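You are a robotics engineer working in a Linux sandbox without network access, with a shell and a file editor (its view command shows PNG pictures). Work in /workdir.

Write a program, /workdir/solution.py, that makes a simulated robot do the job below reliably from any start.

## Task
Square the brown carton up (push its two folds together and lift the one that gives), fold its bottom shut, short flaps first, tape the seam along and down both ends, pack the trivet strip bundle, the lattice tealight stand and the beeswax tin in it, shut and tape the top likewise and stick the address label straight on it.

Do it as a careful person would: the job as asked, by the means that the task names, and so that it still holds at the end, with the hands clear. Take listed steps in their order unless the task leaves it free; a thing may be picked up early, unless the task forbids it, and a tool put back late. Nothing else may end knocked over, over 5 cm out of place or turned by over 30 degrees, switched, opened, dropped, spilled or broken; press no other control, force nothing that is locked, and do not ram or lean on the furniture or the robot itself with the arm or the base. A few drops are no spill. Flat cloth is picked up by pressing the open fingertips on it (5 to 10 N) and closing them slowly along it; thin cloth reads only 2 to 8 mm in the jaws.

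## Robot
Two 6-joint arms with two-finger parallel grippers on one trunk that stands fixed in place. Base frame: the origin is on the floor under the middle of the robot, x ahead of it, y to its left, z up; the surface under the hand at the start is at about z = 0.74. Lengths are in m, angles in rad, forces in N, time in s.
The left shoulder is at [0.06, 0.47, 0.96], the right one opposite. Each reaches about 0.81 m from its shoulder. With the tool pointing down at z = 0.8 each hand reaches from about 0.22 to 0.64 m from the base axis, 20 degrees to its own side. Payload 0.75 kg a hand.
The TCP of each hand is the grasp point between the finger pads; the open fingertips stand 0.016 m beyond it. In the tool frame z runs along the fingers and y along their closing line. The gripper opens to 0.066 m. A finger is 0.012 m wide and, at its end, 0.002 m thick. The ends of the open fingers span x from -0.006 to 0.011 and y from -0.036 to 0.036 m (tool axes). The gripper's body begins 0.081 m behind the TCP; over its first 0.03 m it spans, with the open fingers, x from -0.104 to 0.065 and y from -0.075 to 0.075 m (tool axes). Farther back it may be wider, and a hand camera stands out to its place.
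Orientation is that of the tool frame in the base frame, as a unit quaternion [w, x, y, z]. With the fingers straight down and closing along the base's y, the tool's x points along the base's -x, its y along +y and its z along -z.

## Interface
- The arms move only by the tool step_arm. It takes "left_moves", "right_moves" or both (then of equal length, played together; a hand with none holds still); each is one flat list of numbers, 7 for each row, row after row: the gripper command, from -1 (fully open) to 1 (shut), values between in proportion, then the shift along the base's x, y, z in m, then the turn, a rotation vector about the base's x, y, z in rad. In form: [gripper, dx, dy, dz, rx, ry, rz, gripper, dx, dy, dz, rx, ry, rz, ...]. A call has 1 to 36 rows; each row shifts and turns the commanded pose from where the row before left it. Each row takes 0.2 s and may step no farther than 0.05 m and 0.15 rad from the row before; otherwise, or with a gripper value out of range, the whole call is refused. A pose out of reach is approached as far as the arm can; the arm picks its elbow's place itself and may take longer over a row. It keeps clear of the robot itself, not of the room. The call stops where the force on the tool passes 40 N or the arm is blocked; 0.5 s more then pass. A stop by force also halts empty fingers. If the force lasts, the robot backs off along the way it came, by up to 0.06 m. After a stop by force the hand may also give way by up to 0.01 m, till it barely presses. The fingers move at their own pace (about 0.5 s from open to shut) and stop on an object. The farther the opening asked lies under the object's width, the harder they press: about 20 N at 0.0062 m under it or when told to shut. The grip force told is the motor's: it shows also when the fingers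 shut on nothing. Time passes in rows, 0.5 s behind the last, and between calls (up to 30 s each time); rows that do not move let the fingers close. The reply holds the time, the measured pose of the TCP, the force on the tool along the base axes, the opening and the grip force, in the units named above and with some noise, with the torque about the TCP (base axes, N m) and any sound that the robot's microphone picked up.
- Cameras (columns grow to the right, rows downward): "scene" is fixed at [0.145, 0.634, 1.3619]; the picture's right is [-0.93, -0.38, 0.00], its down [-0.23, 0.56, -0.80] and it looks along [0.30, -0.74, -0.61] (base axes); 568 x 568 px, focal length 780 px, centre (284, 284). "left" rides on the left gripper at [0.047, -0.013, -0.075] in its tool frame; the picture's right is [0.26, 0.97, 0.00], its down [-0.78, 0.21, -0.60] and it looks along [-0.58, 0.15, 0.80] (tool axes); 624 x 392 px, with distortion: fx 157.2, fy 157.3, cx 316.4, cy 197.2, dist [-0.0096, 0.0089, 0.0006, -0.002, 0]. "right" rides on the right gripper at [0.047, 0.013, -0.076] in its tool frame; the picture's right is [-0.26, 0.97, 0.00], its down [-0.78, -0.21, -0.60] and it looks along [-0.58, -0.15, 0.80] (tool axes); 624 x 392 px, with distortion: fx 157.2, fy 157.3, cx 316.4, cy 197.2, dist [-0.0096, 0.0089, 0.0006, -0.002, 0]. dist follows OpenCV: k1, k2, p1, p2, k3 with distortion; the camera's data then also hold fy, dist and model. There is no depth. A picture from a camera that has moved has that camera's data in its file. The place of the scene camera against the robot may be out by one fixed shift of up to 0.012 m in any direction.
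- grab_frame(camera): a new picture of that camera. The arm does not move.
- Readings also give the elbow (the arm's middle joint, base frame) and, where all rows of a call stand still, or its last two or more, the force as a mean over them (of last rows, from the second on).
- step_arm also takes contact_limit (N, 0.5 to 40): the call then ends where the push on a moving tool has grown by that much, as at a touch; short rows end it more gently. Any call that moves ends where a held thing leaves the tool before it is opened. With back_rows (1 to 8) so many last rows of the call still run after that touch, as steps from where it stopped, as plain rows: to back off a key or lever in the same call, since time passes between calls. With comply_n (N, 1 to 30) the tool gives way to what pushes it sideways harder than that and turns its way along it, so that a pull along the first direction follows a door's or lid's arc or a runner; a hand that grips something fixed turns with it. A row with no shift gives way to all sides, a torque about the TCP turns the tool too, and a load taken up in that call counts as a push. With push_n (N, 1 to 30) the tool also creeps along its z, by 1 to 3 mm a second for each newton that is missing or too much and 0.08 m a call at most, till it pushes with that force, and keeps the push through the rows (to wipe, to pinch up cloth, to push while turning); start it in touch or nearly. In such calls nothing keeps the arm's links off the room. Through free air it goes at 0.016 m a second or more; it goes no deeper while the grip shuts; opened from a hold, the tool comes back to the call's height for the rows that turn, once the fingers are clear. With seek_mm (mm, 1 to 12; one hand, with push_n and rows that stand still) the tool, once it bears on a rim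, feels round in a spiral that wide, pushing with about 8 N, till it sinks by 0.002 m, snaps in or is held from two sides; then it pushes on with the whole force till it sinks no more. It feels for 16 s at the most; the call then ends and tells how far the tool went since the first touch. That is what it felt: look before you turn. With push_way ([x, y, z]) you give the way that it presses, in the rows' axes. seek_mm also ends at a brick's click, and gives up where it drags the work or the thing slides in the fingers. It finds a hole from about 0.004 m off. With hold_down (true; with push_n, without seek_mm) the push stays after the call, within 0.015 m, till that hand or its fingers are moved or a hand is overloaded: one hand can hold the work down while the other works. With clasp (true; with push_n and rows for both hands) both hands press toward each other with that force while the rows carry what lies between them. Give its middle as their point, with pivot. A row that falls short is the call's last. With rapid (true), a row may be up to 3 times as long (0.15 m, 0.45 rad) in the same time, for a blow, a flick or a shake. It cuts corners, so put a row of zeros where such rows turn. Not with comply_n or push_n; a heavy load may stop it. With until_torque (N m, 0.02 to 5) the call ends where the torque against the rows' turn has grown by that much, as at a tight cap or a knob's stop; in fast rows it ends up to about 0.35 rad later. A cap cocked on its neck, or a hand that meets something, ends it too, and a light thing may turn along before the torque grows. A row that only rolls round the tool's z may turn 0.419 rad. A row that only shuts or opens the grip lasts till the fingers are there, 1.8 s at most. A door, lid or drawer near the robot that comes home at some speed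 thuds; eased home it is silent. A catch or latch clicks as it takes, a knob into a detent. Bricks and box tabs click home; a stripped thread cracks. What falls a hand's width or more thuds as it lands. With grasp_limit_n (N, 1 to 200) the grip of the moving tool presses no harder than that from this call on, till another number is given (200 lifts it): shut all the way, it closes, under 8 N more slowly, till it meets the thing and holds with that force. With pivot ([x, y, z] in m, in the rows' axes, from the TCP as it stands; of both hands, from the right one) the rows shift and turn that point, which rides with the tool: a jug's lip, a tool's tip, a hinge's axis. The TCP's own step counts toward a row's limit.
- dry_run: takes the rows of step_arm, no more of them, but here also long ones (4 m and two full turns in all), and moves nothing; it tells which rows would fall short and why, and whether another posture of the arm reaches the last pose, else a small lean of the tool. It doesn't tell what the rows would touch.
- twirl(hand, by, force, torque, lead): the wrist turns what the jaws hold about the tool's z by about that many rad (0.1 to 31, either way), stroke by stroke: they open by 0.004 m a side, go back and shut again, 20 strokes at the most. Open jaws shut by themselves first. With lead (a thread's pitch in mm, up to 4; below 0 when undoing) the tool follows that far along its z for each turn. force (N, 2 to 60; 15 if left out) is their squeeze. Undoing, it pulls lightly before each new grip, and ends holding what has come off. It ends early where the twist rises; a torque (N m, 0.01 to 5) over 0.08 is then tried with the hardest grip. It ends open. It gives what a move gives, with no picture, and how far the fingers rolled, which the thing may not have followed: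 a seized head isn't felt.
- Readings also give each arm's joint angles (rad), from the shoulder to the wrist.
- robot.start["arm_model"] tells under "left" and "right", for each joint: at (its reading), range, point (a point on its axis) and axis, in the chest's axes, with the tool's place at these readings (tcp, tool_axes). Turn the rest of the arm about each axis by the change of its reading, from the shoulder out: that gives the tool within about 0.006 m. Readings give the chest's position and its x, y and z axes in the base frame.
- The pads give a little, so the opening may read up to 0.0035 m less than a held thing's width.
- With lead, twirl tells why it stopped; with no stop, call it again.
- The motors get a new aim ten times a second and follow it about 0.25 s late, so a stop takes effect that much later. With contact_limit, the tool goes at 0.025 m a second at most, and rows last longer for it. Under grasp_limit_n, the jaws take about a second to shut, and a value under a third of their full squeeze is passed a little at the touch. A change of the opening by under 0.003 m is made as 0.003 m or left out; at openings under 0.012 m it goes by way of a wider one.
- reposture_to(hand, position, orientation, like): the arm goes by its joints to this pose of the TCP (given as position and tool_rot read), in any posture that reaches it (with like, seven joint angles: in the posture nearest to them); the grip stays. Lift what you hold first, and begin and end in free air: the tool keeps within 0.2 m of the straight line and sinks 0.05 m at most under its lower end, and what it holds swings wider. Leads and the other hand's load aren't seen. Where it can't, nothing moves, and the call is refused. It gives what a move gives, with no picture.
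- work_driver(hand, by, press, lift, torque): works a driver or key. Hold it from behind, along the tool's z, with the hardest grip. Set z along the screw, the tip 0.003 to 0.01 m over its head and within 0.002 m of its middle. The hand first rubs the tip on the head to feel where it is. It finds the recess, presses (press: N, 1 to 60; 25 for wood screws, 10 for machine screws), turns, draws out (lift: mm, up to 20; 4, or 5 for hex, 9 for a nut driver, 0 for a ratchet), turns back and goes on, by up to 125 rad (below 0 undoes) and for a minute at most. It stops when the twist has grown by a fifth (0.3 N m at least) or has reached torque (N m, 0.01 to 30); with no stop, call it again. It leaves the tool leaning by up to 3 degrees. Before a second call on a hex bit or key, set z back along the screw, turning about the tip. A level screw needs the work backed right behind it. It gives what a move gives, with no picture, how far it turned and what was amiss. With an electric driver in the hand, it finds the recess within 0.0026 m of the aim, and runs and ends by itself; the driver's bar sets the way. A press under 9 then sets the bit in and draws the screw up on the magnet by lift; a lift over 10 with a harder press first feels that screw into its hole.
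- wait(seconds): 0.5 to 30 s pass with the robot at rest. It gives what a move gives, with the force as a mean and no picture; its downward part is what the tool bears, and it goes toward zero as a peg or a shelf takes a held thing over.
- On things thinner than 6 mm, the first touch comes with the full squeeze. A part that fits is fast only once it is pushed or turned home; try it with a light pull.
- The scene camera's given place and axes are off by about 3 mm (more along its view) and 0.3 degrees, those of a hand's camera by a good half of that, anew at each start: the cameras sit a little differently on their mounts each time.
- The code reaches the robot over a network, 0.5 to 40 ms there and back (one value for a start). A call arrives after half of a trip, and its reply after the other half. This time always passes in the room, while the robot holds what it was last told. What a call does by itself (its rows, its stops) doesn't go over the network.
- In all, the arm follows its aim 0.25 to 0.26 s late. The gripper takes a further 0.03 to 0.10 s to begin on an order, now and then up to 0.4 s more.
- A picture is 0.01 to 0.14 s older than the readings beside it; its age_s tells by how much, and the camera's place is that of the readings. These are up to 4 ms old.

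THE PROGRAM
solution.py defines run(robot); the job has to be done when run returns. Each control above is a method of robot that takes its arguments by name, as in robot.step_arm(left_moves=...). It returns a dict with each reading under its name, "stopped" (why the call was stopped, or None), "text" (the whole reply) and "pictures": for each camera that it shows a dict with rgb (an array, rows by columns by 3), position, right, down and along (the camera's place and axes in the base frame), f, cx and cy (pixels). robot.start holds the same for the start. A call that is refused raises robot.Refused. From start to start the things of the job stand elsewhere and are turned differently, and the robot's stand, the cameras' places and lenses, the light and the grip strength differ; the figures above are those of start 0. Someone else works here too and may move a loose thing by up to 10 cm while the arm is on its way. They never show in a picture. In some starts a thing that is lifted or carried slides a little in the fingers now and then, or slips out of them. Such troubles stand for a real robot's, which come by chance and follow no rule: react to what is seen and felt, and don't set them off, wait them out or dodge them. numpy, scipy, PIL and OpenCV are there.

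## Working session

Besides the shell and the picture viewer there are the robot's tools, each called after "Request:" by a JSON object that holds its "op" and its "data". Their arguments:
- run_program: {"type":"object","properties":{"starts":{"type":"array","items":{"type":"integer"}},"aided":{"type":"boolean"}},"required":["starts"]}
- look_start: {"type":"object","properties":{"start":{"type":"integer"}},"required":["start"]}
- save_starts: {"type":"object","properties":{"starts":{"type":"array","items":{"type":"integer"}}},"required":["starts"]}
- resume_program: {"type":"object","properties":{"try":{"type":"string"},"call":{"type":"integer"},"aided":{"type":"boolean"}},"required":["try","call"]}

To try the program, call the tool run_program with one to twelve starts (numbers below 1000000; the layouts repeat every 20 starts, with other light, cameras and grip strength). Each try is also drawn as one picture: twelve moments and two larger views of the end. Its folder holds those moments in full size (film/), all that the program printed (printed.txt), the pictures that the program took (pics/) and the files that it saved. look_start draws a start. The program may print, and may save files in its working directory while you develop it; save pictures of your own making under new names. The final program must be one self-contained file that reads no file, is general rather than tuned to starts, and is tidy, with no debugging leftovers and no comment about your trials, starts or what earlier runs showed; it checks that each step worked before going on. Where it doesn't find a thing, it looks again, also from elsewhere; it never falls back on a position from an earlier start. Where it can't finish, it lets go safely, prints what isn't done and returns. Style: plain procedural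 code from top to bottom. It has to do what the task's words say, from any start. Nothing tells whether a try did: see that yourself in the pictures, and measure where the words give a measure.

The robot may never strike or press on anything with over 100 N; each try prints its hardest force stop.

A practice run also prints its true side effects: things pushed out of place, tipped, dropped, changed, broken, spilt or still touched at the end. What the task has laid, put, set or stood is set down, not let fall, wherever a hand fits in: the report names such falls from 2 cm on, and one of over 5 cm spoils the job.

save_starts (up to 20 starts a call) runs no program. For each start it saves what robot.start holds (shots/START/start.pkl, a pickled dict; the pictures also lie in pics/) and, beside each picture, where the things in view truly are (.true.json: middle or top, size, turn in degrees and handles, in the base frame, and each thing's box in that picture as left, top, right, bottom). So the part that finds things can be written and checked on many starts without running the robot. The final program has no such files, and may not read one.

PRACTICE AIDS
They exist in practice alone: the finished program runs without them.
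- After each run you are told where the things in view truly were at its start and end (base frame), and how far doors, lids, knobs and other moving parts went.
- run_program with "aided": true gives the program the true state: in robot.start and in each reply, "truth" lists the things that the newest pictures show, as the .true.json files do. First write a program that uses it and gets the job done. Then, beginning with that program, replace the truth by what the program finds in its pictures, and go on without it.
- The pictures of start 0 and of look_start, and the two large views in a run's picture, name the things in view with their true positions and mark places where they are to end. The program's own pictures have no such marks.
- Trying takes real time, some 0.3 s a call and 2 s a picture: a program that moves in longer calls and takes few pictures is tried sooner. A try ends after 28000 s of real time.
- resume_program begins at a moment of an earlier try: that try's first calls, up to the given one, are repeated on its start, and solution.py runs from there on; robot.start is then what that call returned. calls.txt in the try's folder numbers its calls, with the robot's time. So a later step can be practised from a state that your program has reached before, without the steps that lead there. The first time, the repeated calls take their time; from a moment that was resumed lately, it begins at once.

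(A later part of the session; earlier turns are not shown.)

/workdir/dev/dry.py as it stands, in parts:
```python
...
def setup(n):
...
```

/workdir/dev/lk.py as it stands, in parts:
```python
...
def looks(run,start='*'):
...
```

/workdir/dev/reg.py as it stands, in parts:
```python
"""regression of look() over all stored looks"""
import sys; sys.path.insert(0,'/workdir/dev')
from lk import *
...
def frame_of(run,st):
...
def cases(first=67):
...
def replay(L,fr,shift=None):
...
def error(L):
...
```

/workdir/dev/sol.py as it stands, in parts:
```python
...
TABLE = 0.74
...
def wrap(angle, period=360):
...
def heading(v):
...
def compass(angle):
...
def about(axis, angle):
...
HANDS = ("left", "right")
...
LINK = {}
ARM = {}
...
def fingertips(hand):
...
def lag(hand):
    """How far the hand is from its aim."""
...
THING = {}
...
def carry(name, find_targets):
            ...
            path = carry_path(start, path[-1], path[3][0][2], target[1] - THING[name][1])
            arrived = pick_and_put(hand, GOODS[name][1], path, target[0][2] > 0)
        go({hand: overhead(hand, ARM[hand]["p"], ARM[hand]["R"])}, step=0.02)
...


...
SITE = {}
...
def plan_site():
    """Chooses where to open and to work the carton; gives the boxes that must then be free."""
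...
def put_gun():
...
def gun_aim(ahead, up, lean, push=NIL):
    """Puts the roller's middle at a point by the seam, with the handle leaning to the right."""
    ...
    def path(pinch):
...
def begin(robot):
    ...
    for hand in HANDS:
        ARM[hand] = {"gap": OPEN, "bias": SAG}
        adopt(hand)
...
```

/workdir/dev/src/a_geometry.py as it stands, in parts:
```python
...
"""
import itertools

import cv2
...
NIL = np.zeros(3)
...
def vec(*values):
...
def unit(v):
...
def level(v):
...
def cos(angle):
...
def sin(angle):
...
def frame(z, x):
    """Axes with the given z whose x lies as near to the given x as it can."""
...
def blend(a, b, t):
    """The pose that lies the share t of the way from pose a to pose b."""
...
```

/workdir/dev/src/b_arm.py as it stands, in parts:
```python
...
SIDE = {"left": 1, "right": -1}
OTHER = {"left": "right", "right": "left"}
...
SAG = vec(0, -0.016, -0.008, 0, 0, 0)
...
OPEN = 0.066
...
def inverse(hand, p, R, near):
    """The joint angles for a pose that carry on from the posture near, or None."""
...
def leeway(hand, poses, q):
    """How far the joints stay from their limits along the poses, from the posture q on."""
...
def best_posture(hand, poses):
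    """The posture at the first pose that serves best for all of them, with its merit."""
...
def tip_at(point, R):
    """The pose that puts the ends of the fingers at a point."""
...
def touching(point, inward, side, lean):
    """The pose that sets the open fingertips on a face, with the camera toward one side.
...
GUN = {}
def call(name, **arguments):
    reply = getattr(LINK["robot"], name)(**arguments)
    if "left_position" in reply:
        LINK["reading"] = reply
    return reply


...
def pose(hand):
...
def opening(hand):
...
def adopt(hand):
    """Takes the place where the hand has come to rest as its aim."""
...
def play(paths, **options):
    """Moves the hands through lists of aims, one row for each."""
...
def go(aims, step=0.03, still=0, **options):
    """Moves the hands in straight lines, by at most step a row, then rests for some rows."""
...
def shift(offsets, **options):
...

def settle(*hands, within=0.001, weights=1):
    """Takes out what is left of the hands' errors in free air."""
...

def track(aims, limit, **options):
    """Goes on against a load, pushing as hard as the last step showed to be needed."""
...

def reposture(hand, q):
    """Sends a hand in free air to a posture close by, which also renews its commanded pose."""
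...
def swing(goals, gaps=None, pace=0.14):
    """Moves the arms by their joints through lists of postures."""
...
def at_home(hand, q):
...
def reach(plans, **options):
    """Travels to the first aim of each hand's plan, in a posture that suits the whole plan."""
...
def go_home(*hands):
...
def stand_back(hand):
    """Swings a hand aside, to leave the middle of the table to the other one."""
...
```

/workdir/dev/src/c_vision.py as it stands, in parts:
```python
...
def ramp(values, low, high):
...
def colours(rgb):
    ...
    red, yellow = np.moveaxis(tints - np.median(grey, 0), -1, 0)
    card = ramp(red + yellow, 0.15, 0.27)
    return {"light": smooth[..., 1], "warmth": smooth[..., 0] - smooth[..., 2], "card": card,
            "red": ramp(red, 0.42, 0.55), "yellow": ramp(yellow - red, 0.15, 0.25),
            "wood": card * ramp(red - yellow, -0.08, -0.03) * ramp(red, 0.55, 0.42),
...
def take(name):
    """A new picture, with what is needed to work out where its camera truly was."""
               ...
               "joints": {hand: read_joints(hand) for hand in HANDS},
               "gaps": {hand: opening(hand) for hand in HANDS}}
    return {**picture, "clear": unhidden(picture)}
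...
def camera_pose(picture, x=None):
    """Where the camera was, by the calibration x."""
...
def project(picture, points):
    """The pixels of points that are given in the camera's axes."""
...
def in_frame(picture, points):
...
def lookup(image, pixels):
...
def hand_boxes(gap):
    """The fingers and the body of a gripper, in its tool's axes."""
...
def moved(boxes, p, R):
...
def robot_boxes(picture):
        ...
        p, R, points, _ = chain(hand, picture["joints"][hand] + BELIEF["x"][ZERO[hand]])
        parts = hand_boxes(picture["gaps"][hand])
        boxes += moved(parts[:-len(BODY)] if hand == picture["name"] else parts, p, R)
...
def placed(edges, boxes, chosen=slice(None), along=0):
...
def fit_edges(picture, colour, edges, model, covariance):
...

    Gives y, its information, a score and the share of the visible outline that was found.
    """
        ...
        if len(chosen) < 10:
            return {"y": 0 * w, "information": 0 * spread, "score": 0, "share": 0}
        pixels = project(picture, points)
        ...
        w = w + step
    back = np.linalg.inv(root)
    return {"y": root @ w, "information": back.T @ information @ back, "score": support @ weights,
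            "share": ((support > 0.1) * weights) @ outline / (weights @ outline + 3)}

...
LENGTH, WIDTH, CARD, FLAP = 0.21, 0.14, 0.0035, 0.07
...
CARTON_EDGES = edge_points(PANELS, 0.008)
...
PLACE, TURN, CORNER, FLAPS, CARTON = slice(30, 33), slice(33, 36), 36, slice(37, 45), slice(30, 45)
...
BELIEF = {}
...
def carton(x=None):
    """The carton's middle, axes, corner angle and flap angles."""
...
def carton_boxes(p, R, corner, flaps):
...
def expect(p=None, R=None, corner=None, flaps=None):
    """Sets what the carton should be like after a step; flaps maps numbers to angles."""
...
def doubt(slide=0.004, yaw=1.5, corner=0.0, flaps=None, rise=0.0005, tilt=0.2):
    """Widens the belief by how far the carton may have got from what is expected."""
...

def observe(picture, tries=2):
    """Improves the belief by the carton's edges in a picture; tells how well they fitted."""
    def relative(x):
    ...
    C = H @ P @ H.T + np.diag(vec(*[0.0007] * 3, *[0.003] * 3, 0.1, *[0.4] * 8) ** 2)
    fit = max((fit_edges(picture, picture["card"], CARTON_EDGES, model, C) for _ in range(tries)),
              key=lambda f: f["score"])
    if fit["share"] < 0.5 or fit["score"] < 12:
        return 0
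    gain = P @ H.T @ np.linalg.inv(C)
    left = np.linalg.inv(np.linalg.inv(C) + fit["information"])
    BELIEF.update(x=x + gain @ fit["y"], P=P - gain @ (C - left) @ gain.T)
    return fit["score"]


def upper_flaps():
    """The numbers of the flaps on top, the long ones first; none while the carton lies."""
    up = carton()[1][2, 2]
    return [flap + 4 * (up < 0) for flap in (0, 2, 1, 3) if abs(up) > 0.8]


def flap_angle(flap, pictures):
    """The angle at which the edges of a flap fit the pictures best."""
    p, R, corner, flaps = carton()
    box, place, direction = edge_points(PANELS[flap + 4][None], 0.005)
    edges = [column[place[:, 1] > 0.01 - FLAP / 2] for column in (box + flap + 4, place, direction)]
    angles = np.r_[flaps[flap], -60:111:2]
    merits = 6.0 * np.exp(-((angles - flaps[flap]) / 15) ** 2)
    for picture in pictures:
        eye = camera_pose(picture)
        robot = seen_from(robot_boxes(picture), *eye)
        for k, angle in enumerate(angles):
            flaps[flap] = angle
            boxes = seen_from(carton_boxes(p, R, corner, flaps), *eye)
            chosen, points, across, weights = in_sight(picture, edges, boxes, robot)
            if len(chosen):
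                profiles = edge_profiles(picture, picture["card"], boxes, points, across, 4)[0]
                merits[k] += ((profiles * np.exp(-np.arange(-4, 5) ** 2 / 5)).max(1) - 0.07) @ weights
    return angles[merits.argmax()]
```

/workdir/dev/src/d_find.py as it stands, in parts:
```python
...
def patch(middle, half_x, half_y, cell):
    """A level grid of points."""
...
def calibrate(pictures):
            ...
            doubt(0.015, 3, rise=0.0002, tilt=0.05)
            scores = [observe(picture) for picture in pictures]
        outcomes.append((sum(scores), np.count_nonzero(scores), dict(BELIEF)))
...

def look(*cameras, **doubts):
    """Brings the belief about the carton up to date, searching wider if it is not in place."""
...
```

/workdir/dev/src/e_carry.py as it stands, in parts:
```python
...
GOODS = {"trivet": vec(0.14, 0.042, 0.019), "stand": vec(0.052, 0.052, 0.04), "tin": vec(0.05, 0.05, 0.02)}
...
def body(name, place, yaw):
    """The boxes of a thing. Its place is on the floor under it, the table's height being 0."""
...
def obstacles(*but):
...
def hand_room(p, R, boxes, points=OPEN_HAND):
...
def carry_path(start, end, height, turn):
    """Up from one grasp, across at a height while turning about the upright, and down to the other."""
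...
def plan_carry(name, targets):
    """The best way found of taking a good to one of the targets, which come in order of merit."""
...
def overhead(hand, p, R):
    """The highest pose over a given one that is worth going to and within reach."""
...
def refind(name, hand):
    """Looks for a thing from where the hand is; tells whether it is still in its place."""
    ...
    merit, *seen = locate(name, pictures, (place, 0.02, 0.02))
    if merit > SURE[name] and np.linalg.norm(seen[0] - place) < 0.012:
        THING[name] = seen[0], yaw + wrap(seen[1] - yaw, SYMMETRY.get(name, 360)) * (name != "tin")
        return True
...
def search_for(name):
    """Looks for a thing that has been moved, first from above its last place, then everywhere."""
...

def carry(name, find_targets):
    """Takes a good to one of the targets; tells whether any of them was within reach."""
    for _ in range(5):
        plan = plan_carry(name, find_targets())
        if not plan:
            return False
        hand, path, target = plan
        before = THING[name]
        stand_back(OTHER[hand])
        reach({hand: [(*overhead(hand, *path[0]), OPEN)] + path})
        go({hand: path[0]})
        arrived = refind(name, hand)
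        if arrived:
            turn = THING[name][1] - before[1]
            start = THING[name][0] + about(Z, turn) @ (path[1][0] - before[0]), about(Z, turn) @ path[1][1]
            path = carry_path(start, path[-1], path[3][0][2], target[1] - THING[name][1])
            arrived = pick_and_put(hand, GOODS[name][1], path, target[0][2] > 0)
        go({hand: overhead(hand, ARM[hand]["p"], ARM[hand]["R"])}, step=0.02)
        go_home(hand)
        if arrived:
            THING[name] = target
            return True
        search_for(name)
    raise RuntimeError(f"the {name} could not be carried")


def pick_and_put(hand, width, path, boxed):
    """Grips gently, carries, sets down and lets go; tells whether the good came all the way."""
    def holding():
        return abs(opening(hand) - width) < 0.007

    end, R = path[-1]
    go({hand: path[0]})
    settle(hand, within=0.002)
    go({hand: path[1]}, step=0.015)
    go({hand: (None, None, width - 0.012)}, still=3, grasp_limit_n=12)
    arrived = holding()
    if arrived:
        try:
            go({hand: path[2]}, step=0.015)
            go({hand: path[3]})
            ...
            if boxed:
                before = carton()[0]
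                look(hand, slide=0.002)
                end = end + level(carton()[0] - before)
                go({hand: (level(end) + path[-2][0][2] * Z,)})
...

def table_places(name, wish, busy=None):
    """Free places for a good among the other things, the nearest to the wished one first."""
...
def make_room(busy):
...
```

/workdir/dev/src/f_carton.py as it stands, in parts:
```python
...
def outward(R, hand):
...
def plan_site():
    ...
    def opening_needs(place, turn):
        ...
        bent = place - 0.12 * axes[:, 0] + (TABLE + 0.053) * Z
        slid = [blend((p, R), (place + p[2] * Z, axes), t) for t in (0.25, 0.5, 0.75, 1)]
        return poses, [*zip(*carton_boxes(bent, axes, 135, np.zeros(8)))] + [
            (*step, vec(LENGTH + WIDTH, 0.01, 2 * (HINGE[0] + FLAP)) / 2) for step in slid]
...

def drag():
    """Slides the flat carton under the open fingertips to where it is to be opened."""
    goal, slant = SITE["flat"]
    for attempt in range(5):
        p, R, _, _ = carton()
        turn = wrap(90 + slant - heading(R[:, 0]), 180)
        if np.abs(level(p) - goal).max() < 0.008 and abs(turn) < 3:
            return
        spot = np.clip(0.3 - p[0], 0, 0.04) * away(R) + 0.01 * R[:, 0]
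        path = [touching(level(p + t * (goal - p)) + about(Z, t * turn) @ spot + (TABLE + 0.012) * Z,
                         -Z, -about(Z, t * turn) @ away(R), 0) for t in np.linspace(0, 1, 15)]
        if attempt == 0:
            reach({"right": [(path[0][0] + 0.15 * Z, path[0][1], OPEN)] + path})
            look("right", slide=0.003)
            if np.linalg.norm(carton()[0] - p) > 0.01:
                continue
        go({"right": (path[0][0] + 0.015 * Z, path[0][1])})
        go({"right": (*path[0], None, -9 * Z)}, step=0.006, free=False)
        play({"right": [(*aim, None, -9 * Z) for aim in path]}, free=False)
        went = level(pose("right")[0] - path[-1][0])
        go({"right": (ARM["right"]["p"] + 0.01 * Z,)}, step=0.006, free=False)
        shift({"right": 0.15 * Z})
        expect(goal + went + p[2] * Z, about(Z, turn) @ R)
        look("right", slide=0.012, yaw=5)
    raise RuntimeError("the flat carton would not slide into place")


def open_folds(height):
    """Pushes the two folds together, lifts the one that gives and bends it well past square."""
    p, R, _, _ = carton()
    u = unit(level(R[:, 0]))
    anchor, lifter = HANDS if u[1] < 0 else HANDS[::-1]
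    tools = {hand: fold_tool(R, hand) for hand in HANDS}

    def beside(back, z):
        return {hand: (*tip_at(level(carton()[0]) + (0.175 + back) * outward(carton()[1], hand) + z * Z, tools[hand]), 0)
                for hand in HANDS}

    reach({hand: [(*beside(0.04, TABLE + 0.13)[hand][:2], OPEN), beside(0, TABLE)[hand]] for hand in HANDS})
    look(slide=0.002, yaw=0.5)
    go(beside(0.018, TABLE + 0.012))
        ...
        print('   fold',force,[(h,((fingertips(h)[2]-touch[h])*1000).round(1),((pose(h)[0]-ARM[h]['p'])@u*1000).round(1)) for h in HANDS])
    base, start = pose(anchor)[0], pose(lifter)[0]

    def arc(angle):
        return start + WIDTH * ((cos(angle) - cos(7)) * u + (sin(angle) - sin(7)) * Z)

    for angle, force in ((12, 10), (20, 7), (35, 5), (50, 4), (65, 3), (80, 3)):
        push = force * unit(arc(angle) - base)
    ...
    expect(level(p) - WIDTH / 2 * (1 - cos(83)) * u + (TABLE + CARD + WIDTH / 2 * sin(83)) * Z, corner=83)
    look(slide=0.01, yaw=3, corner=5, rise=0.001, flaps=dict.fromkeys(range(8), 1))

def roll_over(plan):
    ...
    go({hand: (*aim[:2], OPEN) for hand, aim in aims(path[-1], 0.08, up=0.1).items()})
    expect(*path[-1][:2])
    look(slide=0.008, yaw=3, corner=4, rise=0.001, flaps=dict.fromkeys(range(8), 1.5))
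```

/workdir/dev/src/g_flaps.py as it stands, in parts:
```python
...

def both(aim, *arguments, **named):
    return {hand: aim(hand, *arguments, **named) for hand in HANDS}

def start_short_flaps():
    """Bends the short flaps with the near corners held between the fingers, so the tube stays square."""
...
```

```bash
cd /workdir; python3 - <<'E'
p='dev/src/c_vision.py'; s=open(p).read()
s=s.replace('''    card = ramp(red + yellow, 0.15, 0.27)
    return {"light": smooth[..., 1], "warmth": smooth[..., 0] - smooth[..., 2], "card": card,
''','''    warmth = smooth[..., 0] - smooth[..., 2]
    card = np.maximum(ramp(red + yellow, 0.15, 0.27), ramp(smooth[..., 0], 255, 262) * ramp(warmth, 25, 40))
    return {"light": smooth[..., 1], "warmth": warmth, "card": card,
''')
s=s.replace('''            return {"y": 0 * w, "information": 0 * spread, "score": 0, "share": 0}''','''            return {"y": 0 * w, "information": 0 * spread, "score": 0, "share": 0, "outline": 3}''')
s=s.replace('''    back = np.linalg.inv(root)
    return {"y": root @ w, "information": back.T @ information @ back, "score": support @ weights,
            "share": ((support > 0.1) * weights) @ outline / (weights @ outline + 3)}''','''    back, length = np.linalg.inv(root), weights @ outline + 3
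    return {"y": root @ w, "information": back.T @ information @ back, "score": support @ weights,
            "share": ((support > 0.1) * weights) @ outline / length, "outline": length}''')
s=s.replace('''    Gives y, its information, a score and the share of the visible outline that was found.''','''    Gives y, its information, a score, the visible outline and the share of it that was found.''')
s=s.replace('''def observe(picture, tries=2):
    """Improves the belief by the carton's edges in a picture; tells how well they fitted."""''','''def observe(picture):
    """Improves the belief by the carton's edges in a picture, if they fit; gives the fit."""''')
s=s.replace('''model, C) for _ in range(tries)),
              key=lambda f: f["score"])
    if fit["share"] < 0.5 or fit["score"] < 12:
        return 0
''','''model, C) for _ in range(2)),
              key=lambda f: f["score"])
    if fit["share"] < 0.5 or fit["score"] < 12:
        return {**fit, "score": 0}
''')
s=s.replace('''    return fit["score"]


def upper_flaps''','''    return fit


def explain(pictures, guesses=((NIL, 0),)):
    """Tries shifts and turns of the carton, each with the pictures in both orders, and keeps the best.

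    Gives the share of the carton's outline that the pictures then show, and a score.
    """
    start, outcomes = dict(BELIEF), []
    for (offset, turn), order in itertools.product(guesses, (pictures, pictures[::-1])[:len(pictures)]):
        BELIEF.update(start, x=start["x"].copy())
        expect(carton()[0] + offset, about(Z, turn) @ carton()[1])
        fits = [observe(picture) for picture in order]
        share = np.average([fit["share"] for fit in fits], weights=[fit["outline"] for fit in fits])
        score = sum(fit["score"] for fit in fits)
        outcomes.append((share * (score > 0), score, dict(BELIEF)))
    share, score, belief = max(outcomes, key=lambda outcome: outcome[0] ** 2 * outcome[1])
    BELIEF.update(belief)
    return share, score


def brown_places(pictures):
    """The shifts and turns of the carton by which most of it falls on brown pixels."""
    p = carton()[0]
    points = placed(CARTON_EDGES, carton_boxes(*carton()))[::4] - p
    offsets, turns = patch(NIL, 0.121, 0.121, 0.01).reshape(-1, 3), range(-24, 25, 6)
    merits = np.zeros((len(turns), len(offsets)))
    for picture in pictures:
        eye, axes = camera_pose(picture)
        worth = picture["clear"] * (3 * cv2.dilate(picture["card"], np.ones((5, 5))) - 2)
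        for k, turn in enumerate(turns):
            rays = (p + offsets[:, None] + points @ about(Z, turn).T - eye) @ axes
            merits[k] += (lookup(worth, project(picture, rays)) * in_frame(picture, rays)).mean(1)
    guesses = []
    for _ in range(4):
        k, best = np.unravel_index(merits.argmax(), merits.shape)
        guesses.append((offsets[best], turns[k]))
        merits[max(k - 1, 0):k + 2, np.linalg.norm(offsets - offsets[best], axis=1) < 0.025] = -np.inf
    return guesses


def upper_flaps''')
open(p,'w').write(s)
p='dev/src/d_find.py'; s=open(p).read()
s=s.replace('scores = [observe(picture) for picture in pictures]','scores = [observe(picture)["score"] for picture in pictures]')
s=s[:s.index('def look(')]+'''def fit_carton(pictures):
    """Fits the carton to pictures, searching round if it is not in its place; tells whether it was found."""
    before = dict(BELIEF)
    fit = explain(pictures)
    if fit[0] < 0.68:
        near = dict(BELIEF)
        BELIEF.update(before, P=before["P"].copy())
        doubt(0.01, 4)
        widened = BELIEF["P"]
        far = explain(pictures, [(NIL, 0), *brown_places(pictures)])
        if far[0] > max(fit[0] + 0.06, 0.55):
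            fit, before["P"] = far, widened
        else:
            BELIEF.update(near)
    if fit[0] < 0.42:
        BELIEF.update(before)
        return False
    for flap in upper_flaps():
        uncovered = flap % 2 == 0 or carton()[3][upper_flaps()[:2]].min() < 30
        if uncovered and before["P"].diagonal()[FLAPS][flap] > 9:
            BELIEF["x"][FLAPS][flap] = flap_angle(flap, pictures)
    BELIEF.update(x=np.r_[before["x"][:CARTON.start], BELIEF["x"][CARTON]], P=before["P"])
    return explain(pictures)[0] > 0


def look(*cameras, **doubts):
    """Brings the belief about the carton up to date; gives the pictures."""
    pictures = [take(camera) for camera in cameras or HANDS]
    doubt(**doubts)
    if not fit_carton(pictures):
        raise RuntimeError("the carton is not to be seen where it should be")
    return pictures


'''
open(p,'w').write(s)
E
dev/build; export OMP_NUM_THREADS=1 OPENBLAS_NUM_THREADS=1; python3 dev/reg.py 2>&1 | tail -40
cat > /tmp/r2.py <<'E'
import sys; sys.path.insert(0,'/workdir/dev')
from reg import *
def one(case):
    cv2.setNumThreads(1); o=[]; fr=frame_of(*case); rng=np.random.default_rng(int(case[1]))
    for L in looks(*case):
        if L['tag']=='pick_and_put': continue
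        sh=rng.uniform(.03,.1)*compass(rng.uniform(0,360)),rng.uniform(-10,10)
        try: replay(L,fr,sh)
        except RuntimeError as e: o.append((case,L['n'],L['tag'],len(L['pics']),(sh[0]*1000).round(),None,0)); continue
        try: o.append((case,L['n'],L['tag'],len(L['pics']),(sh[0]*1000).round(),*error(L)))
        except Exception: pass
    return o
t=time.time()
with Pool(2) as P: R=sum(P.map(one,list(cases(85)),1),[])
print(len(R),time.time()-t)
for r in R:
    if r[5] is None or np.abs(r[5][:3]).max()>6 or r[5][3]>2.5: print(*r[:5],'FAIL' if r[5] is None else r[5].round(1))
E
python3 /tmp/r2.py
```

```text
147 looks; rms [1.99 1.7  0.85 1.14 0.41] 138s
(76, '35') 236 approach [-1.9  0.6  0.5  0.5  0. ] 58
(76, '35') 246 turn_carton [0.1 2.1 0.5 0.3 0.1] 38
(76, '35') 250 approach [-1.2  1.7  0.7  0.2  0.2] 35
(76, '35') 260 turn_carton [-0.3  0.8  0.6  0.2  0.1] 36
(76, '35') 276 hold_flaps [-1.6  1.2 -0.1  0.5  0.4] 31
(76, '35') 331 roll_over [ 17.3 -10.7   0.9  11.9   0.1] 58
(85, '41') 417 pick_and_put FAIL 0
(85, '42') 321 roll_over [ 0.1  6.   1.3  2.1 -0.3] 2
(85, '42') 352 splay [ 2.4  0.5 -0.5  0.5 -3.1] 4
(85, '42') 382 pick_and_put [ 1.7  3.7  0.5  0.5 -3. ] 2
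(85, '42') 407 pick_and_put FAIL 0
74 169.96749114990234
(85, '41') 185 hold_flaps 1 [ 53. -45.   0.] FAIL
(85, '41') 276 hold_flaps 1 [56. 39.  0.] FAIL
(85, '42') 250 hold_flaps 1 [-55. -63.   0.] FAIL
(85, '42') 290 roll_over 2 [13. 59.  0.] [19.4 -8.9  0.2 11.9  0.1]
(85, '42') 321 roll_over 2 [ 15. -67.   0.] [ 0.1  6.   1.3  2.1 -0.3]
```

```bash
cd /workdir; cat dev/d1.py; python3 - <<'E'
import sys; sys.path.insert(0,'/workdir/dev')
from dry import *
for n in range(20):
    r=setup(n); p,R,_,_=carton(); plan_site()
    print(n,p[:2].round(2),round(wrap(heading(R[:,0])-90,180)),'site',SITE['flat'][0][:2],SITE['flat'][1],'spot',SITE['spot'][:2],'leaf',THING['leaflet'][0][:2].round(2),THING['leaflet'][1],'gun',THING['gun'][0][:2].round(2),'label',THING['label'][0][:2].round(2))
E
```

```text
import sys; sys.path.insert(0,'/workdir/dev')
from dry import *
def room():
    b=plan_site(); old=dict(THING); make_room(b); r=LINK['robot']; r.log=[]
    return 'spot %.2f %.2f flat %.2f %.2f %d '%(*SITE['spot'][:2],*SITE['flat'][0][:2],SITE['flat'][1])+' '.join('%s(%.2f %.2f)'%(n[:3],*THING[n][0][:2]) for n in GOODS if np.linalg.norm(old[n][0]-THING[n][0])>0.001)
for n in map(int,sys.argv[1:]) if sys.argv[1:] else range(20): stages(n,[('room',room),('drag',drag),('open',lambda:open_folds(0.0065)),('stand',lambda:roll_over(onto_flaps)),('flip',lambda:(expect(R=about(Z,180)@carton()[1],corner=90,flaps=dict.fromkeys(range(4,8),90)),roll_over(onto_side),roll_over(onto_bottom)))])
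0 [ 0.41 -0.23] -11 site [ 0.32 -0.21] 0 spot [ 0.32 -0.17] leaf [ 0.56 -0.18] -6 gun [ 0.36 -0.57] label [0.55 0.12]
1 [ 0.26 -0.23] -13 site [ 0.32 -0.23] 0 spot [ 0.32 -0.17] leaf [ 0.46 -0.26] -1 gun [ 0.3 -0.6] label [0.54 0.1 ]
2 [ 0.36 -0.18] -4 site [ 0.32 -0.21] 0 spot [ 0.32 -0.17] leaf [ 0.59 -0.16] -2 gun [ 0.37 -0.58] label [0.61 0.18]
3 [ 0.4  -0.22] -7 site [ 0.32 -0.21] 0 spot [ 0.32 -0.17] leaf [ 0.6 -0.2] 3 gun [ 0.43 -0.58] label [0.59 0.11]
4 [ 0.37 -0.38] -22 site [ 0.32 -0.21] 0 spot [ 0.32 -0.17] leaf [ 0.64 -0.27] -6 gun [ 0.35 -0.72] label [0.6  0.04]
5 [ 0.29 -0.17] 11 site [ 0.32 -0.25] 0 spot [ 0.32 -0.17] leaf [ 0.62 -0.18] 0 gun [ 0.36 -0.59] label [0.53 0.14]
6 [ 0.42 -0.26] 21 site [ 0.32 -0.19] 0 spot [ 0.32 -0.17] leaf [ 0.65 -0.16] 10 gun [ 0.4  -0.53] label [0.5  0.19]
7 [ 0.42 -0.3 ] 14 site [ 0.32 -0.25] 0 spot [ 0.31 -0.17] leaf [ 0.66 -0.28] 2 gun [ 0.37 -0.66] label [0.44 0.12]
8 [ 0.3  -0.27] 3 site [ 0.32 -0.25] 0 spot [ 0.32 -0.19] leaf [ 0.6  -0.24] -2 gun [ 0.4  -0.66] label [0.52 0.11]
9 [ 0.38 -0.22] 0 site [ 0.32 -0.23] 0 spot [ 0.32 -0.17] leaf [ 0.6  -0.22] 1 gun [ 0.33 -0.58] label [0.49 0.15]
10 [ 0.42 -0.06] 0 site [ 0.32 -0.13] 0 spot [ 0.32 -0.11] leaf [ 0.6  -0.11] 0 gun [ 0.34 -0.49] label [0.48 0.25]
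11 [ 0.34 -0.26] 3 site [ 0.32 -0.21] 0 spot [ 0.32 -0.17] leaf [ 0.64 -0.33] -1 gun [ 0.34 -0.6 ] label [0.57 0.13]
12 [ 0.35 -0.21] -10 site [ 0.32 -0.19] -8 spot [ 0.32 -0.16] leaf [ 0.55 -0.17] 0 gun [ 0.28 -0.54] label [0.44 0.2 ]
13 [ 0.42 -0.19] 8 site [ 0.32 -0.25] -8 spot [ 0.32 -0.17] leaf [ 0.59 -0.16] 0 gun [ 0.4  -0.51] label [0.58 0.16]
14 [ 0.35 -0.25] -27 site [ 0.31 -0.21] 0 spot [ 0.32 -0.17] leaf [ 0.62 -0.25] 4 gun [ 0.3  -0.58] label [0.52 0.1 ]
15 [ 0.34 -0.18] 2 site [ 0.32 -0.21] 0 spot [ 0.32 -0.19] leaf [ 0.63 -0.2 ] 7 gun [ 0.49 -0.52] label [0.55 0.24]
16 [ 0.43 -0.32] 0 site [ 0.32 -0.21] 0 spot [ 0.32 -0.17] leaf [ 0.6 -0.3] 2 gun [ 0.29 -0.64] label [0.5  0.07]
17 [ 0.42 -0.3 ] -10 site [ 0.32 -0.23] -8 spot [ 0.31 -0.19] leaf [ 0.61 -0.3 ] -4 gun [ 0.3 -0.6] label [0.53 0.08]
18 [ 0.37 -0.25] -21 site [ 0.32 -0.25] 0 spot [ 0.32 -0.17] leaf [ 0.64 -0.25] 5 gun [ 0.45 -0.61] label [0.6  0.14]
19 [ 0.41 -0.3 ] 11 site [ 0.32 -0.21] 0 spot [ 0.32 -0.17] leaf [ 0.62 -0.31] 2 gun [ 0.35 -0.62] label [0.55 0.08]
```

```bash
cd /workdir; python3 - <<'E'
import sys; sys.path.insert(0,'/workdir/dev')
from w import *
for st,rng in (('50',(80,91)),('41',(46,56)),('42',(40,50))):
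    S=states(85,st); print(st)
    for n in range(*rng):
        s=S[n]; LINK['reading']=s['reading']; BELIEF.update(s['BELIEF']); ARM.update(s['ARM'])
        print(n,*['%s tip %s lag %s way %s F %.0f'%(h[0],((fingertips(h)-TABLE*Z)*1000).round(1)[1:],(lag(h)*1000).round(1),ARM[h]['way'].round(1)[:3],np.linalg.norm(ARM[h]['push'])) for h in HANDS])
E
```

```text
50
80 l tip [75.  10.4] lag [-3.8  8.7 -2.1] way [-1.  1. -1.] F 0 r tip [-320.7   14.6] lag [-2.4 -1.3  3.2] way [ 1.  1. -1.] F 0
81 l tip [66.1 -1.2] lag [-0.9  3.1  6.1] way [-1.  1. -1.] F 0 r tip [-318.1   -1.2] lag [-1.7 -1.7  7.3] way [ 1.  1. -1.] F 0
82 l tip [69.4 -0. ] lag [-4.8  6.1 -6.8] way [-1. -1.  1.] F 0 r tip [-316.     2.4] lag [-2.9  0.6  2.2] way [ 1. -1.  1.] F 0
83 l tip [57.9  1.4] lag [-2.5  5.6 -4.4] way [-1.  1. -1.] F 0 r tip [-306.5   -0.7] lag [-1.5 -1.  -0. ] way [ 1.  1. -1.] F 0
84 l tip [54.2  4. ] lag [-0.8  1.9 -1.8] way [-1. -1. -1.] F 0 r tip [-306.4   -0.8] lag [-1.3 -0.8 -0. ] way [ 1.  1. -1.] F 0
85 l tip [53.4  6.2] lag [-0.4  1.2  0.4] way [-1. -1. -1.] F 0 r tip [-306.4   -0.8] lag [-1.2 -0.8 -0. ] way [ 1.  1. -1.] F 0
86 l tip [48.5  8.4] lag [0.4 1.3 2.6] way [-1.  1. -1.] F 2 r tip [-303.6   -0.6] lag [ 0.6 -1.   1.2] way [ 1.  1. -1.] F 2
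87 l tip [48.   8.4] lag [1.4 0.8 2.5] way [-1.  1. -1.] F 10 r tip [-303.4   -0.5] lag [ 2.3 -0.8  1.2] way [ 1.  1. -1.] F 10
88 l tip [25.2 28.3] lag [-23.  -21.7  10.2] way [-1. -1.  1.] F 14 r tip [-287.1    2.2] lag [-5.  15.3  3.8] way [ 1.  1. -1.] F 14
89 l tip [ 9.5 47.5] lag [-10.3 -13.7   7.1] way [-1. -1. -1.] F 10 r tip [-277.8    4.5] lag [-5.6  9.4  2.4] way [ 1. -1.  1.] F 10
90 l tip [ 9.1 63.2] lag [-8.  -8.9  4.2] way [-1. -1. -1.] F 7 r tip [-278.     4.4] lag [-5.7  9.2  2.3] way [ 1. -1.  1.] F 7
41
46 l tip [-26.8  10.7] lag [ 0.5  5.9 -0.1] way [-1.  1. -1.] F 0 r tip [-419.2   15.9] lag [-3.5 -0.7  2.6] way [ 1.   1.  -0.4] F 0
47 l tip [-34.    1.8] lag [ 0.2  1.7 10.8] way [-1.  1. -1.] F 0 r tip [-415.    -0.1] lag [-1.4  0.4  6.6] way [ 1.  1. -1.] F 0
48 l tip [-33.2   1.7] lag [-0.6  2.4 -1. ] way [-1. -1.  1.] F 0 r tip [-413.9   10.7] lag [-1.3  1.6  2.2] way [ 1. -1.  1.] F 0
49 l tip [-39.8   1.8] lag [2.6 6.8 0.1] way [-1.  1. -1.] F 0 r tip [-403.8    9.6] lag [-1.5  0.8  2.1] way [ 1.  -0.6  1. ] F 0
50 l tip [-44.5   1.8] lag [3.8 2.1 0.2] way [-1.  1. -1.] F 0 r tip [-403.6    6.1] lag [-0.2  0.9 -1.4] way [ 1.  1. -1.] F 0
51 l tip [-45.6   1.8] lag [3.8 1.  0.1] way [-1.  1. -1.] F 0 r tip [-404.5    7.1] lag [ 0.6  0.1 -0.3] way [-1. -1.  1.] F 0
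52 l tip [-45.9   1.8] lag [3.8 0.7 0.1] way [-1.  1. -1.] F 0 r tip [-404.6    7. ] lag [-0.1  0.  -0.4] way [-1. -1.  1.] F 0
53 l tip [-49.1   2. ] lag [3.3 0.5 1.2] way [-1.  1. -1.] F 2 r tip [-401.3    6.1] lag [ 0.  -1.7 -1.3] way [ 1. -1.  1.] F 2
54 l tip [-50.1   1.9] lag [ 3.3 -0.4  1.2] way [-1.  1. -1.] F 10 r tip [-401.3    6.3] lag [ 0.1 -1.7 -1.1] way [ 1. -1.  1.] F 10
55 l tip [-51.1   2.1] lag [ 3.8 -1.4  1.4] way [-1.  1. -1.] F 14 r tip [-400.9   18.3] lag [-0.1 -1.3 -1.1] way [ 1. -1.  1.] F 14
42
40 l tip [-7.9  9.1] lag [ 0.9  6.  -2.9] way [-1.  1. -1.] F 0 r tip [-399.8   13.6] lag [-3.6  0.1  1.6] way [ 1.  1. -1.] F 0
41 l tip [-15.7  -0.5] lag [2.3 1.5 7.3] way [-1.  1. -1.] F 0 r tip [-398.1   -1.5] lag [-1.4 -1.3  6.5] way [ 1.  1. -1.] F 0
42 l tip [-14.5  -0.1] lag [ 0.4  2.5 -1.6] way [-1. -1.  1.] F 0 r tip [-396.6    5.9] lag [-2.5  0.3 -0.2] way [ 1. -1.  1.] F 0
43 l tip [-22.4  -0.4] lag [ 3.3  5.6 -0.9] way [-1.  1. -1.] F 0 r tip [-385.9    5.6] lag [-1.7  0.1  0.6] way [ 1.  -0.2  1. ] F 0
44 l tip [-24.3  -0.3] lag [ 3.7  3.7 -0.8] way [-1.  1. -1.] F 0 r tip [-385.8    5.6] lag [-1.8  0.2  0.6] way [ 1.  -0.2  1. ] F 0
45 l tip [-29.4  -0.3] lag [-4.4 -1.4 -0.8] way [-1. -1. -1.] F 0 r tip [-385.8    5.6] lag [-1.9  0.2  0.6] way [ 1.  -0.2  1. ] F 0
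46 l tip [-29.9   0.8] lag [-3.4 -1.9  0.3] way [ 1. -1. -1.] F 0 r tip [-385.7    5.6] lag [-1.9  0.3  0.6] way [ 1.  -0.2  1. ] F 0
47 l tip [-31.3  -0.4] lag [-2.3 -0.4  0.1] way [-1.  1. -1.] F 2 r tip [-382.4    5.2] lag [-0.9 -1.4  0.2] way [ 1.  -0.7  1. ] F 2
48 l tip [-32.   -0.3] lag [-1.  -1.   0.2] way [-1.  1. -1.] F 10 r tip [-382.5    5.2] lag [-1.4 -1.5  0.2] way [ 1.  -0.7  1. ] F 10
49 l tip [-33.1   0.1] lag [-0.8 -2.   0.6] way [-1.  1. -1.] F 14 r tip [-382.    17.6] lag [-3.  -1.   0.6] way [ 1. -1.  1.] F 14
```

```bash
cd /workdir; python3 - <<'E'
def edit(f,*pairs):
    p='dev/src/'+f; s=open(p).read()
    for a,b in pairs:
        if isinstance(a,tuple): i=s.index(a[0]); j=s.index(a[1],i) if a[1] else len(s); s=s[:i]+b+s[j:]
        else: assert s.count(a)==1,(f,a,s.count(a)); s=s.replace(a,b)
    open(p,'w').write(s)
open('dev/ed.py','w').write('''def edit(f,*pairs):
    p='/workdir/dev/src/'+f; s=open(p).read()
    for a,b in pairs:
        if isinstance(a,tuple): i=s.index(a[0]); j=s.index(a[1],i) if a[1] else len(s); s=s[:i]+b+s[j:]
        else: assert s.count(a)==1,(f,a,s.count(a)); s=s.replace(a,b)
    open(p,'w').write(s)
''')
edit('c_vision.py',
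 ('''               "gaps": {hand: opening(hand) for hand in HANDS}}''','''               "parts": {hand: ARM[hand]["load"] + hand_boxes(opening(hand)) for hand in HANDS}}'''),
 ('''        parts = hand_boxes(picture["gaps"][hand])''','''        parts = picture["parts"][hand]'''),
 ('range(-24, 25, 6)','range(-48, 49, 8)'))
edit('d_find.py',
 (('def fit_carton(',None),'''def fit_carton(pictures):
    """Fits the carton to pictures, searching round if it is not in its place; tells how well it fits."""
    before = dict(BELIEF)
    share = explain(pictures)[0]
    if share < 0.68:
        near = dict(BELIEF)
        BELIEF.update(before, P=before["P"].copy())
        doubt(0.01, 4)
        widened = BELIEF["P"]
        if explain(pictures, [(NIL, 0), *brown_places(pictures)])[0] > max(share + 0.06, 0.55):
            before["P"] = widened
        elif share > 0.42:
            BELIEF.update(near)
        else:
            BELIEF.update(before)
            return 0
    for flap in upper_flaps():
        uncovered = flap % 2 == 0 or carton()[3][upper_flaps()[:2]].min() < 30
        if uncovered and before["P"].diagonal()[FLAPS][flap] > 9:
            BELIEF["x"][FLAPS][flap] = flap_angle(flap, pictures)
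    BELIEF.update(x=np.r_[before["x"][:CARTON.start], BELIEF["x"][CARTON]], P=before["P"])
    return explain(pictures)[0]


def look(*cameras, unless=None, **doubts):
    """Brings the belief about the carton up to date and gives the pictures.

    unless is the place, axes and corner angle that the carton has if the last step failed.
    """
    pictures = [take(camera) for camera in cameras or HANDS]
    other = {**BELIEF, "x": BELIEF["x"].copy(), "P": BELIEF["P"].copy()}
    doubt(**doubts)
    share = fit_carton(pictures)
    if share < 0.68 and unless:
        first = dict(BELIEF)
        BELIEF.update(other)
        expect(*unless[:3])
        doubt(0.01, 4)
        if fit_carton(pictures) > share:
            raise RuntimeError("the carton has stayed as it was")
        BELIEF.update(first)
    if not share:
        raise RuntimeError("the carton is not to be seen where it should be")
    return pictures


def look_from_above():
    """Finds the carton and its flaps again after a mishap."""
    views = {hand: (SITE["spot"] + vec(0, 0.2 * SIDE[hand], 1.02), frame(-Z - 0.9 * SIDE[hand] * Y, Z), OPEN)
             for hand in HANDS}
    reach({hand: [view] for hand, view in views.items()})
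    unsure = [flap for flap in upper_flaps() if carton()[3][flap] < 88]
    look(slide=0.01, yaw=5, corner=3 * (carton()[2] > 10), flaps=dict.fromkeys(unsure, 6))


'''))
edit('e_carry.py',
 ('''< 0.012:
        THING[name] = seen[0]''','''< 0.018:
        THING[name] = seen[0]'''),
 (('def carry(name','def table_places'),'''def carry(name, find_targets):
    """Takes a good to one of the targets; tells whether any of them was within reach."""
    for _ in range(6):
        plan = plan_carry(name, find_targets())
        if not plan:
            return False
        hand, path, target = plan
        place, yaw = THING[name]
        stand_back(OTHER[hand])
        reach({hand: [(*overhead(hand, *path[0]), OPEN)] + path})
        go({hand: path[0]})
        seen = refind(name, hand)
        turn = about(Z, THING[name][1] - yaw)
        start = THING[name][0] + turn @ (path[1][0] - place), turn @ path[1][1]
        path = carry_path(start, path[-1], path[3][0][2], target[1] - THING[name][1])
        fits = leeway(hand, path, ARM[hand]["q"]) > 0 and hand_room(*start, obstacles(name)) > 0.002
        arrived = seen and fits and pick_and_put(hand, name, path, target)
        go({hand: overhead(hand, ARM[hand]["p"], ARM[hand]["R"])}, step=0.02)
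        go_home(hand)
        if arrived:
            return True
        if fits or not seen:
            search_for(name)
    raise RuntimeError(f"the {name} could not be carried")


def follow_carton(hand, end):
    """Looks at the carton past the load; gives the pose that lies in it as end did."""
    p, R, _, _ = carton()
    doubt(0.002, 1)
    fit_carton([take(hand)])
    turn = about(Z, heading(carton()[1][:, 0]) - heading(R[:, 0]))
    return level(carton()[0]) + turn @ (end[0] - level(p)), turn @ end[1]


def pick_and_put(hand, name, path, target):
    """Grips gently, carries, sets down and lets go; tells whether the good came all the way."""
    def holding():
        return abs(opening(hand) - width) < 0.007

    width, (end, R), arrived = GOODS[name][1], path[-1], False
    go({hand: path[0]})
    settle(hand, within=0.002)
    back = inverse(hand, *path[3], ARM[hand]["q"])
    try:
        go({hand: path[1]}, step=0.015)
        go({hand: (None, None, width - 0.012)}, still=3, grasp_limit_n=12)
        if holding():
            ARM[hand]["load"] = moved(moved(body(name, *THING[name]), -path[1][0], np.eye(3)), NIL, path[1][1].T)
            go({hand: path[2]}, step=0.015)
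            go({hand: path[3]})
            play({hand: path[4:-1]})
            if target[0][2]:
                end, R = follow_carton(hand, path[-1])
                go({hand: (level(end) + path[-2][0][2] * Z, R)})
            for up, step in ((0.07, 0.02), (0.008, 0.015)):
                go({hand: (end + up * Z,)}, step=step)
                settle(hand, within=0.002)
            arrived = holding()
            go({hand: (end - 0.002 * Z,)}, step=0.004, free=False)
    except RuntimeError:
        if holding():
            go({hand: (level(ARM[hand]["p"]) + path[3][0][2] * Z,)})
            swing({hand: [back]})
            go({hand: path[1]}, step=0.015)
    if ARM[hand]["load"]:
        THING[name] = (target[0] + level(end - path[-1][0]), target[1]) if arrived else (level(pose(hand)[0]), 0)
    ARM[hand]["load"] = []
    go({hand: (None, None, min(width + 0.01, OPEN))}, still=1, grasp_limit_n=200)
    return arrived


'''))
edit('f_carton.py',
 ('''        slid = [blend((p, R), (place + p[2] * Z, axes), t) for t in (0.25, 0.5, 0.75, 1)]
''','''        there = place + p[2] * Z
        slid = [blend(a, b, t) for a, b in (((p, R), (there, R)), ((there, R), (there, axes)), ((p, R), (there, axes)))
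                for t in (0.5, 1)]
'''),
 (('def drag():','    base, start = pose(anchor)'),'''def drag():
    """Slides the flat carton under the fingertips to where it is to be opened; turning it takes both hands."""
    def path(hand, turn):
        out = outward(R, hand)
        spot = (0.135 if hand == "left" else 0.085) * out + np.clip(0.28 - p[0], -0.02, 0.04) * away(R)
        return [touching(level(p + t * (goal - p)) + about(Z, t * turn) @ spot + (TABLE + 0.01) * Z,
                         -Z, about(Z, t * turn) @ out, 14 if hand == "left" else 0) for t in np.linspace(0, 1, 15)]

    goal, slant = SITE["flat"]
    for attempt in range(6):
        p, R, _, _ = carton()
        turn = wrap(90 + slant - heading(R[:, 0]), 180)
        if np.abs(level(p) - goal).max() < 0.008 + 0.001 * attempt and abs(turn) < 3 + attempt:
            return
        paths = {hand: path(hand, turn) for hand in HANDS}
        if abs(turn) < 3 or best_posture("left", paths["left"])[0] < 0.05:
            paths, turn = {"right": path("right", 0)}, 0
            go_home("left")
        reach({hand: [(*overhead(hand, *aims[0]), 0.03)] + aims for hand, aims in paths.items()})
        look(*paths, slide=0.003)
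        if np.linalg.norm(carton()[0] - p) > 0.01:
            continue
        go({hand: (aims[0][0] + 0.015 * Z, aims[0][1]) for hand, aims in paths.items()})
        go({hand: (*aims[0], None, -7 * Z) for hand, aims in paths.items()}, step=0.006, free=False)
        play({hand: [(*aim, None, -7 * Z) for aim in aims] for hand, aims in paths.items()}, free=False)
        went = level(np.mean([lag(hand) for hand in paths], axis=0))
        shift(dict.fromkeys(paths, 0.01 * Z), step=0.006, free=False)
        go({hand: (*overhead(hand, *aims[-1]), OPEN) for hand, aims in paths.items()})
        expect(goal + went + p[2] * Z, about(Z, turn) @ R)
        look(*paths, slide=0.012, yaw=5)
    raise RuntimeError("the flat carton would not slide into place")


def open_folds():
    """Pushes the two folds together, lifts the one that gives and bends it well past square."""
    def beside(hand, back, z, push=NIL):
        return *tip_at(level(carton()[0]) + (0.175 + back) * outward(carton()[1], hand) + z * Z, tools[hand]), 0, push

    def squeeze(back, force, lift=0.0):
        return {anchor: beside(anchor, back, touch[anchor] + 0.001, force * u - Z),
                lifter: beside(lifter, back - 0.002, height + lift, -force * u)}

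    def arc(angle):
        return start + WIDTH * ((cos(angle) - cos(7)) * u + (sin(angle) - sin(7)) * Z)

    drag()
    p, R, _, _ = carton()
    u = unit(level(R[:, 0]))
    anchor, lifter = HANDS if u[1] < 0 else HANDS[::-1]
    tools = {hand: fold_tool(R, hand) for hand in HANDS}
    reach({hand: [(*beside(hand, 0.04, TABLE + 0.13)[:2], OPEN), beside(hand, 0, TABLE)] for hand in HANDS})
    look(slide=0.002, yaw=0.5)
    if np.linalg.norm(carton()[0] - p) > 0.015:
        raise RuntimeError("the flat carton has been moved")
    go(both(beside, 0.018, TABLE + 0.012))
    go(both(beside, 0.015, TABLE - 0.008), step=0.005, free=False)
    touch = {hand: fingertips(hand)[2] for hand in HANDS}
    height = touch[lifter] + 0.006
    for _ in range(7):
        go(squeeze(0.016, 0), step=0.005, free=False)
        go(squeeze(0.001, 2), step=0.004, free=False)
        too_high = fingertips(lifter)[2] - touch[lifter] - 0.0063
        print('   height',[(h,((fingertips(h)[2]-touch[h])*1000).round(1)) for h in HANDS])
        if abs(too_high) < 0.0009:
            break
        height -= 0.9 * too_high
    for force, lift in ((10, 0), (14, 0.012)):
        go(squeeze(0.001, force, lift), step=0.004, still=2 * (lift > 0))
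        print('   fold',force,[(h,((fingertips(h)[2]-touch[h])*1000).round(1),((pose(h)[0]-ARM[h]['p'])@u*1000).round(1)) for h in HANDS])
'''),
 ('''    base, start = pose(anchor)[0], pose(lifter)[0]

    def arc(angle):
        return start + WIDTH * ((cos(angle) - cos(7)) * u + (sin(angle) - sin(7)) * Z)

''','''    base, start = pose(anchor)[0], pose(lifter)[0]
    if (base - ARM[anchor]["p"] - start + ARM[lifter]["p"]) @ u > 0.02:
        raise RuntimeError("the fingers slid off the fold")
'''),
 ('''    look(slide=0.01, yaw=3, corner=5, rise''','''    look(unless=(p, R, 2), slide=0.01, yaw=3, corner=5, rise'''),
 ('''    expect(*path[-1][:2])
    look(slide=0.008,''','''    before = carton()
    expect(*path[-1][:2])
    look(unless=before, slide=0.008,'''))
s=open('dev/src/g_flaps.py').read(); i=s.index('def both('); j=s.index('def start_short'); both=s[i:j]
open('dev/src/g_flaps.py','w').write(s[:i]+s[j:])
edit('b_arm.py',('def settle(',both+'def settle('),(('def track(','def reposture('),''))
edit('z_run.py',('{"gap": OPEN, "bias": SAG}','{"gap": OPEN, "bias": SAG, "load": []}'))
E
cat > dev/src/z_run.py <<'E'
# ---------------------------------------------------------------- the job

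def begin(robot):
    LINK.update(robot=robot, reading=robot.start)
    BELIEF.update(x=np.zeros(45), P=np.zeros((45, 45)), axes=np.eye(3))
    for hand in HANDS:
        ARM[hand] = {"gap": OPEN, "bias": SAG, "load": []}
        adopt(hand)


def let_go():
    """Stops pushing, lays the gun down if it is held, and takes the open hands up and away."""
    for hand in HANDS:
        if hand == "right" and GUN and opening(hand) > 0.015:
            go({hand: gun_aim(0.28, 0.04, 8)}, step=0.02, free=False)
            put_gun()
        with contextlib.suppress(RuntimeError):
            p, R = pose(hand)
            go({hand: (p - 0.03 * R[:, 2] + 0.02 * Z, R)}, step=0.01, free=False)
            go({hand: overhead(hand, ARM[hand]["p"], R)}, step=0.02, free=False)
        swing({hand: [at_home(hand, ARM[hand]["q"])]}, {hand: OPEN})
        reposture(hand, ARM[hand]["q"])
    GUN.clear()


def insist(step, *arguments):
    """Does a step; after a mishap it lets go, looks at the carton anew and tries again."""
    for _ in range(3):
        try:
            return step(*arguments)
        except RuntimeError as trouble:
            print(f"Trying again, as {trouble}.")
            let_go()
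            look_from_above()
    return step(*arguments)


def turn(quarters):
    for _ in range(quarters):
        insist(turn_carton, upper_flap(-X))


def square_up():
    make_room(plan_site())
    insist(open_folds)
    insist(roll_over, onto_flaps, -Z)


def fold_shut():
    insist(crease_short_flaps)
    turn(1)
    insist(crease_long_flaps)
    turn(1)


def fold_bottom():
    insist(start_short_flaps)
    fold_shut()


def tape_seam():
    insist(tape_half)
    turn(2)
    insist(tape_half)


def turn_over():
    insist(roll_over, onto_side, -X)
    insist(roll_over, onto_bottom, Z)


def fill():
    insist(splay)
    insist(pack)
    insist(unsplay)


STEPS = (("find the things", find_everything), ("square the carton up", square_up),
         ("fold the bottom shut", fold_bottom), ("tape the bottom", tape_seam),
         ("turn the carton over", turn_over), ("pack the goods", fill), ("fold the top shut", fold_shut),
         ("tape the top", tape_seam), ("stick the label on", stick_label))


def run(robot):
    begin(robot)
    for done, (_, step) in enumerate(STEPS):
        try:
            step()
        except RuntimeError as trouble:
            print(f"Stopped, as {trouble}. Not done: {', '.join(name for name, _ in STEPS[done:])}.")
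            break
    with contextlib.suppress(RuntimeError):
        let_go()
E
python3 - <<'E'
import sys; sys.path.insert(0,'/workdir/dev')
from ed import edit
edit('a_geometry.py',('import itertools\n','import contextlib\nimport itertools\n'))
edit('b_arm.py',('''    reply = getattr(LINK["robot"], name)(**arguments)
''','''    try:
        reply = getattr(LINK["robot"], name)(**arguments)
    except LINK["robot"].Refused as refusal:
        raise RuntimeError(f"the robot refused a call ({refusal})") from refusal
'''))
E
dev/build; cd /workdir; python3 - <<'E'
import sys; sys.path.insert(0,'/workdir/dev')
from dry import *
r=setup(15); plan_site(); p,R=vec(.32,-.17,ON_FLAPS),frame(-Z,Y)
a=onto_side(p,R,90,SITE['spot']); print(a[-1][1][:,2]); print(onto_bottom(*a[-1][:2],90,SITE['spot'])[-1][1][:,2])
E
```

```text
[ 1.  0. -0.]
[0. 0. 1.]
```

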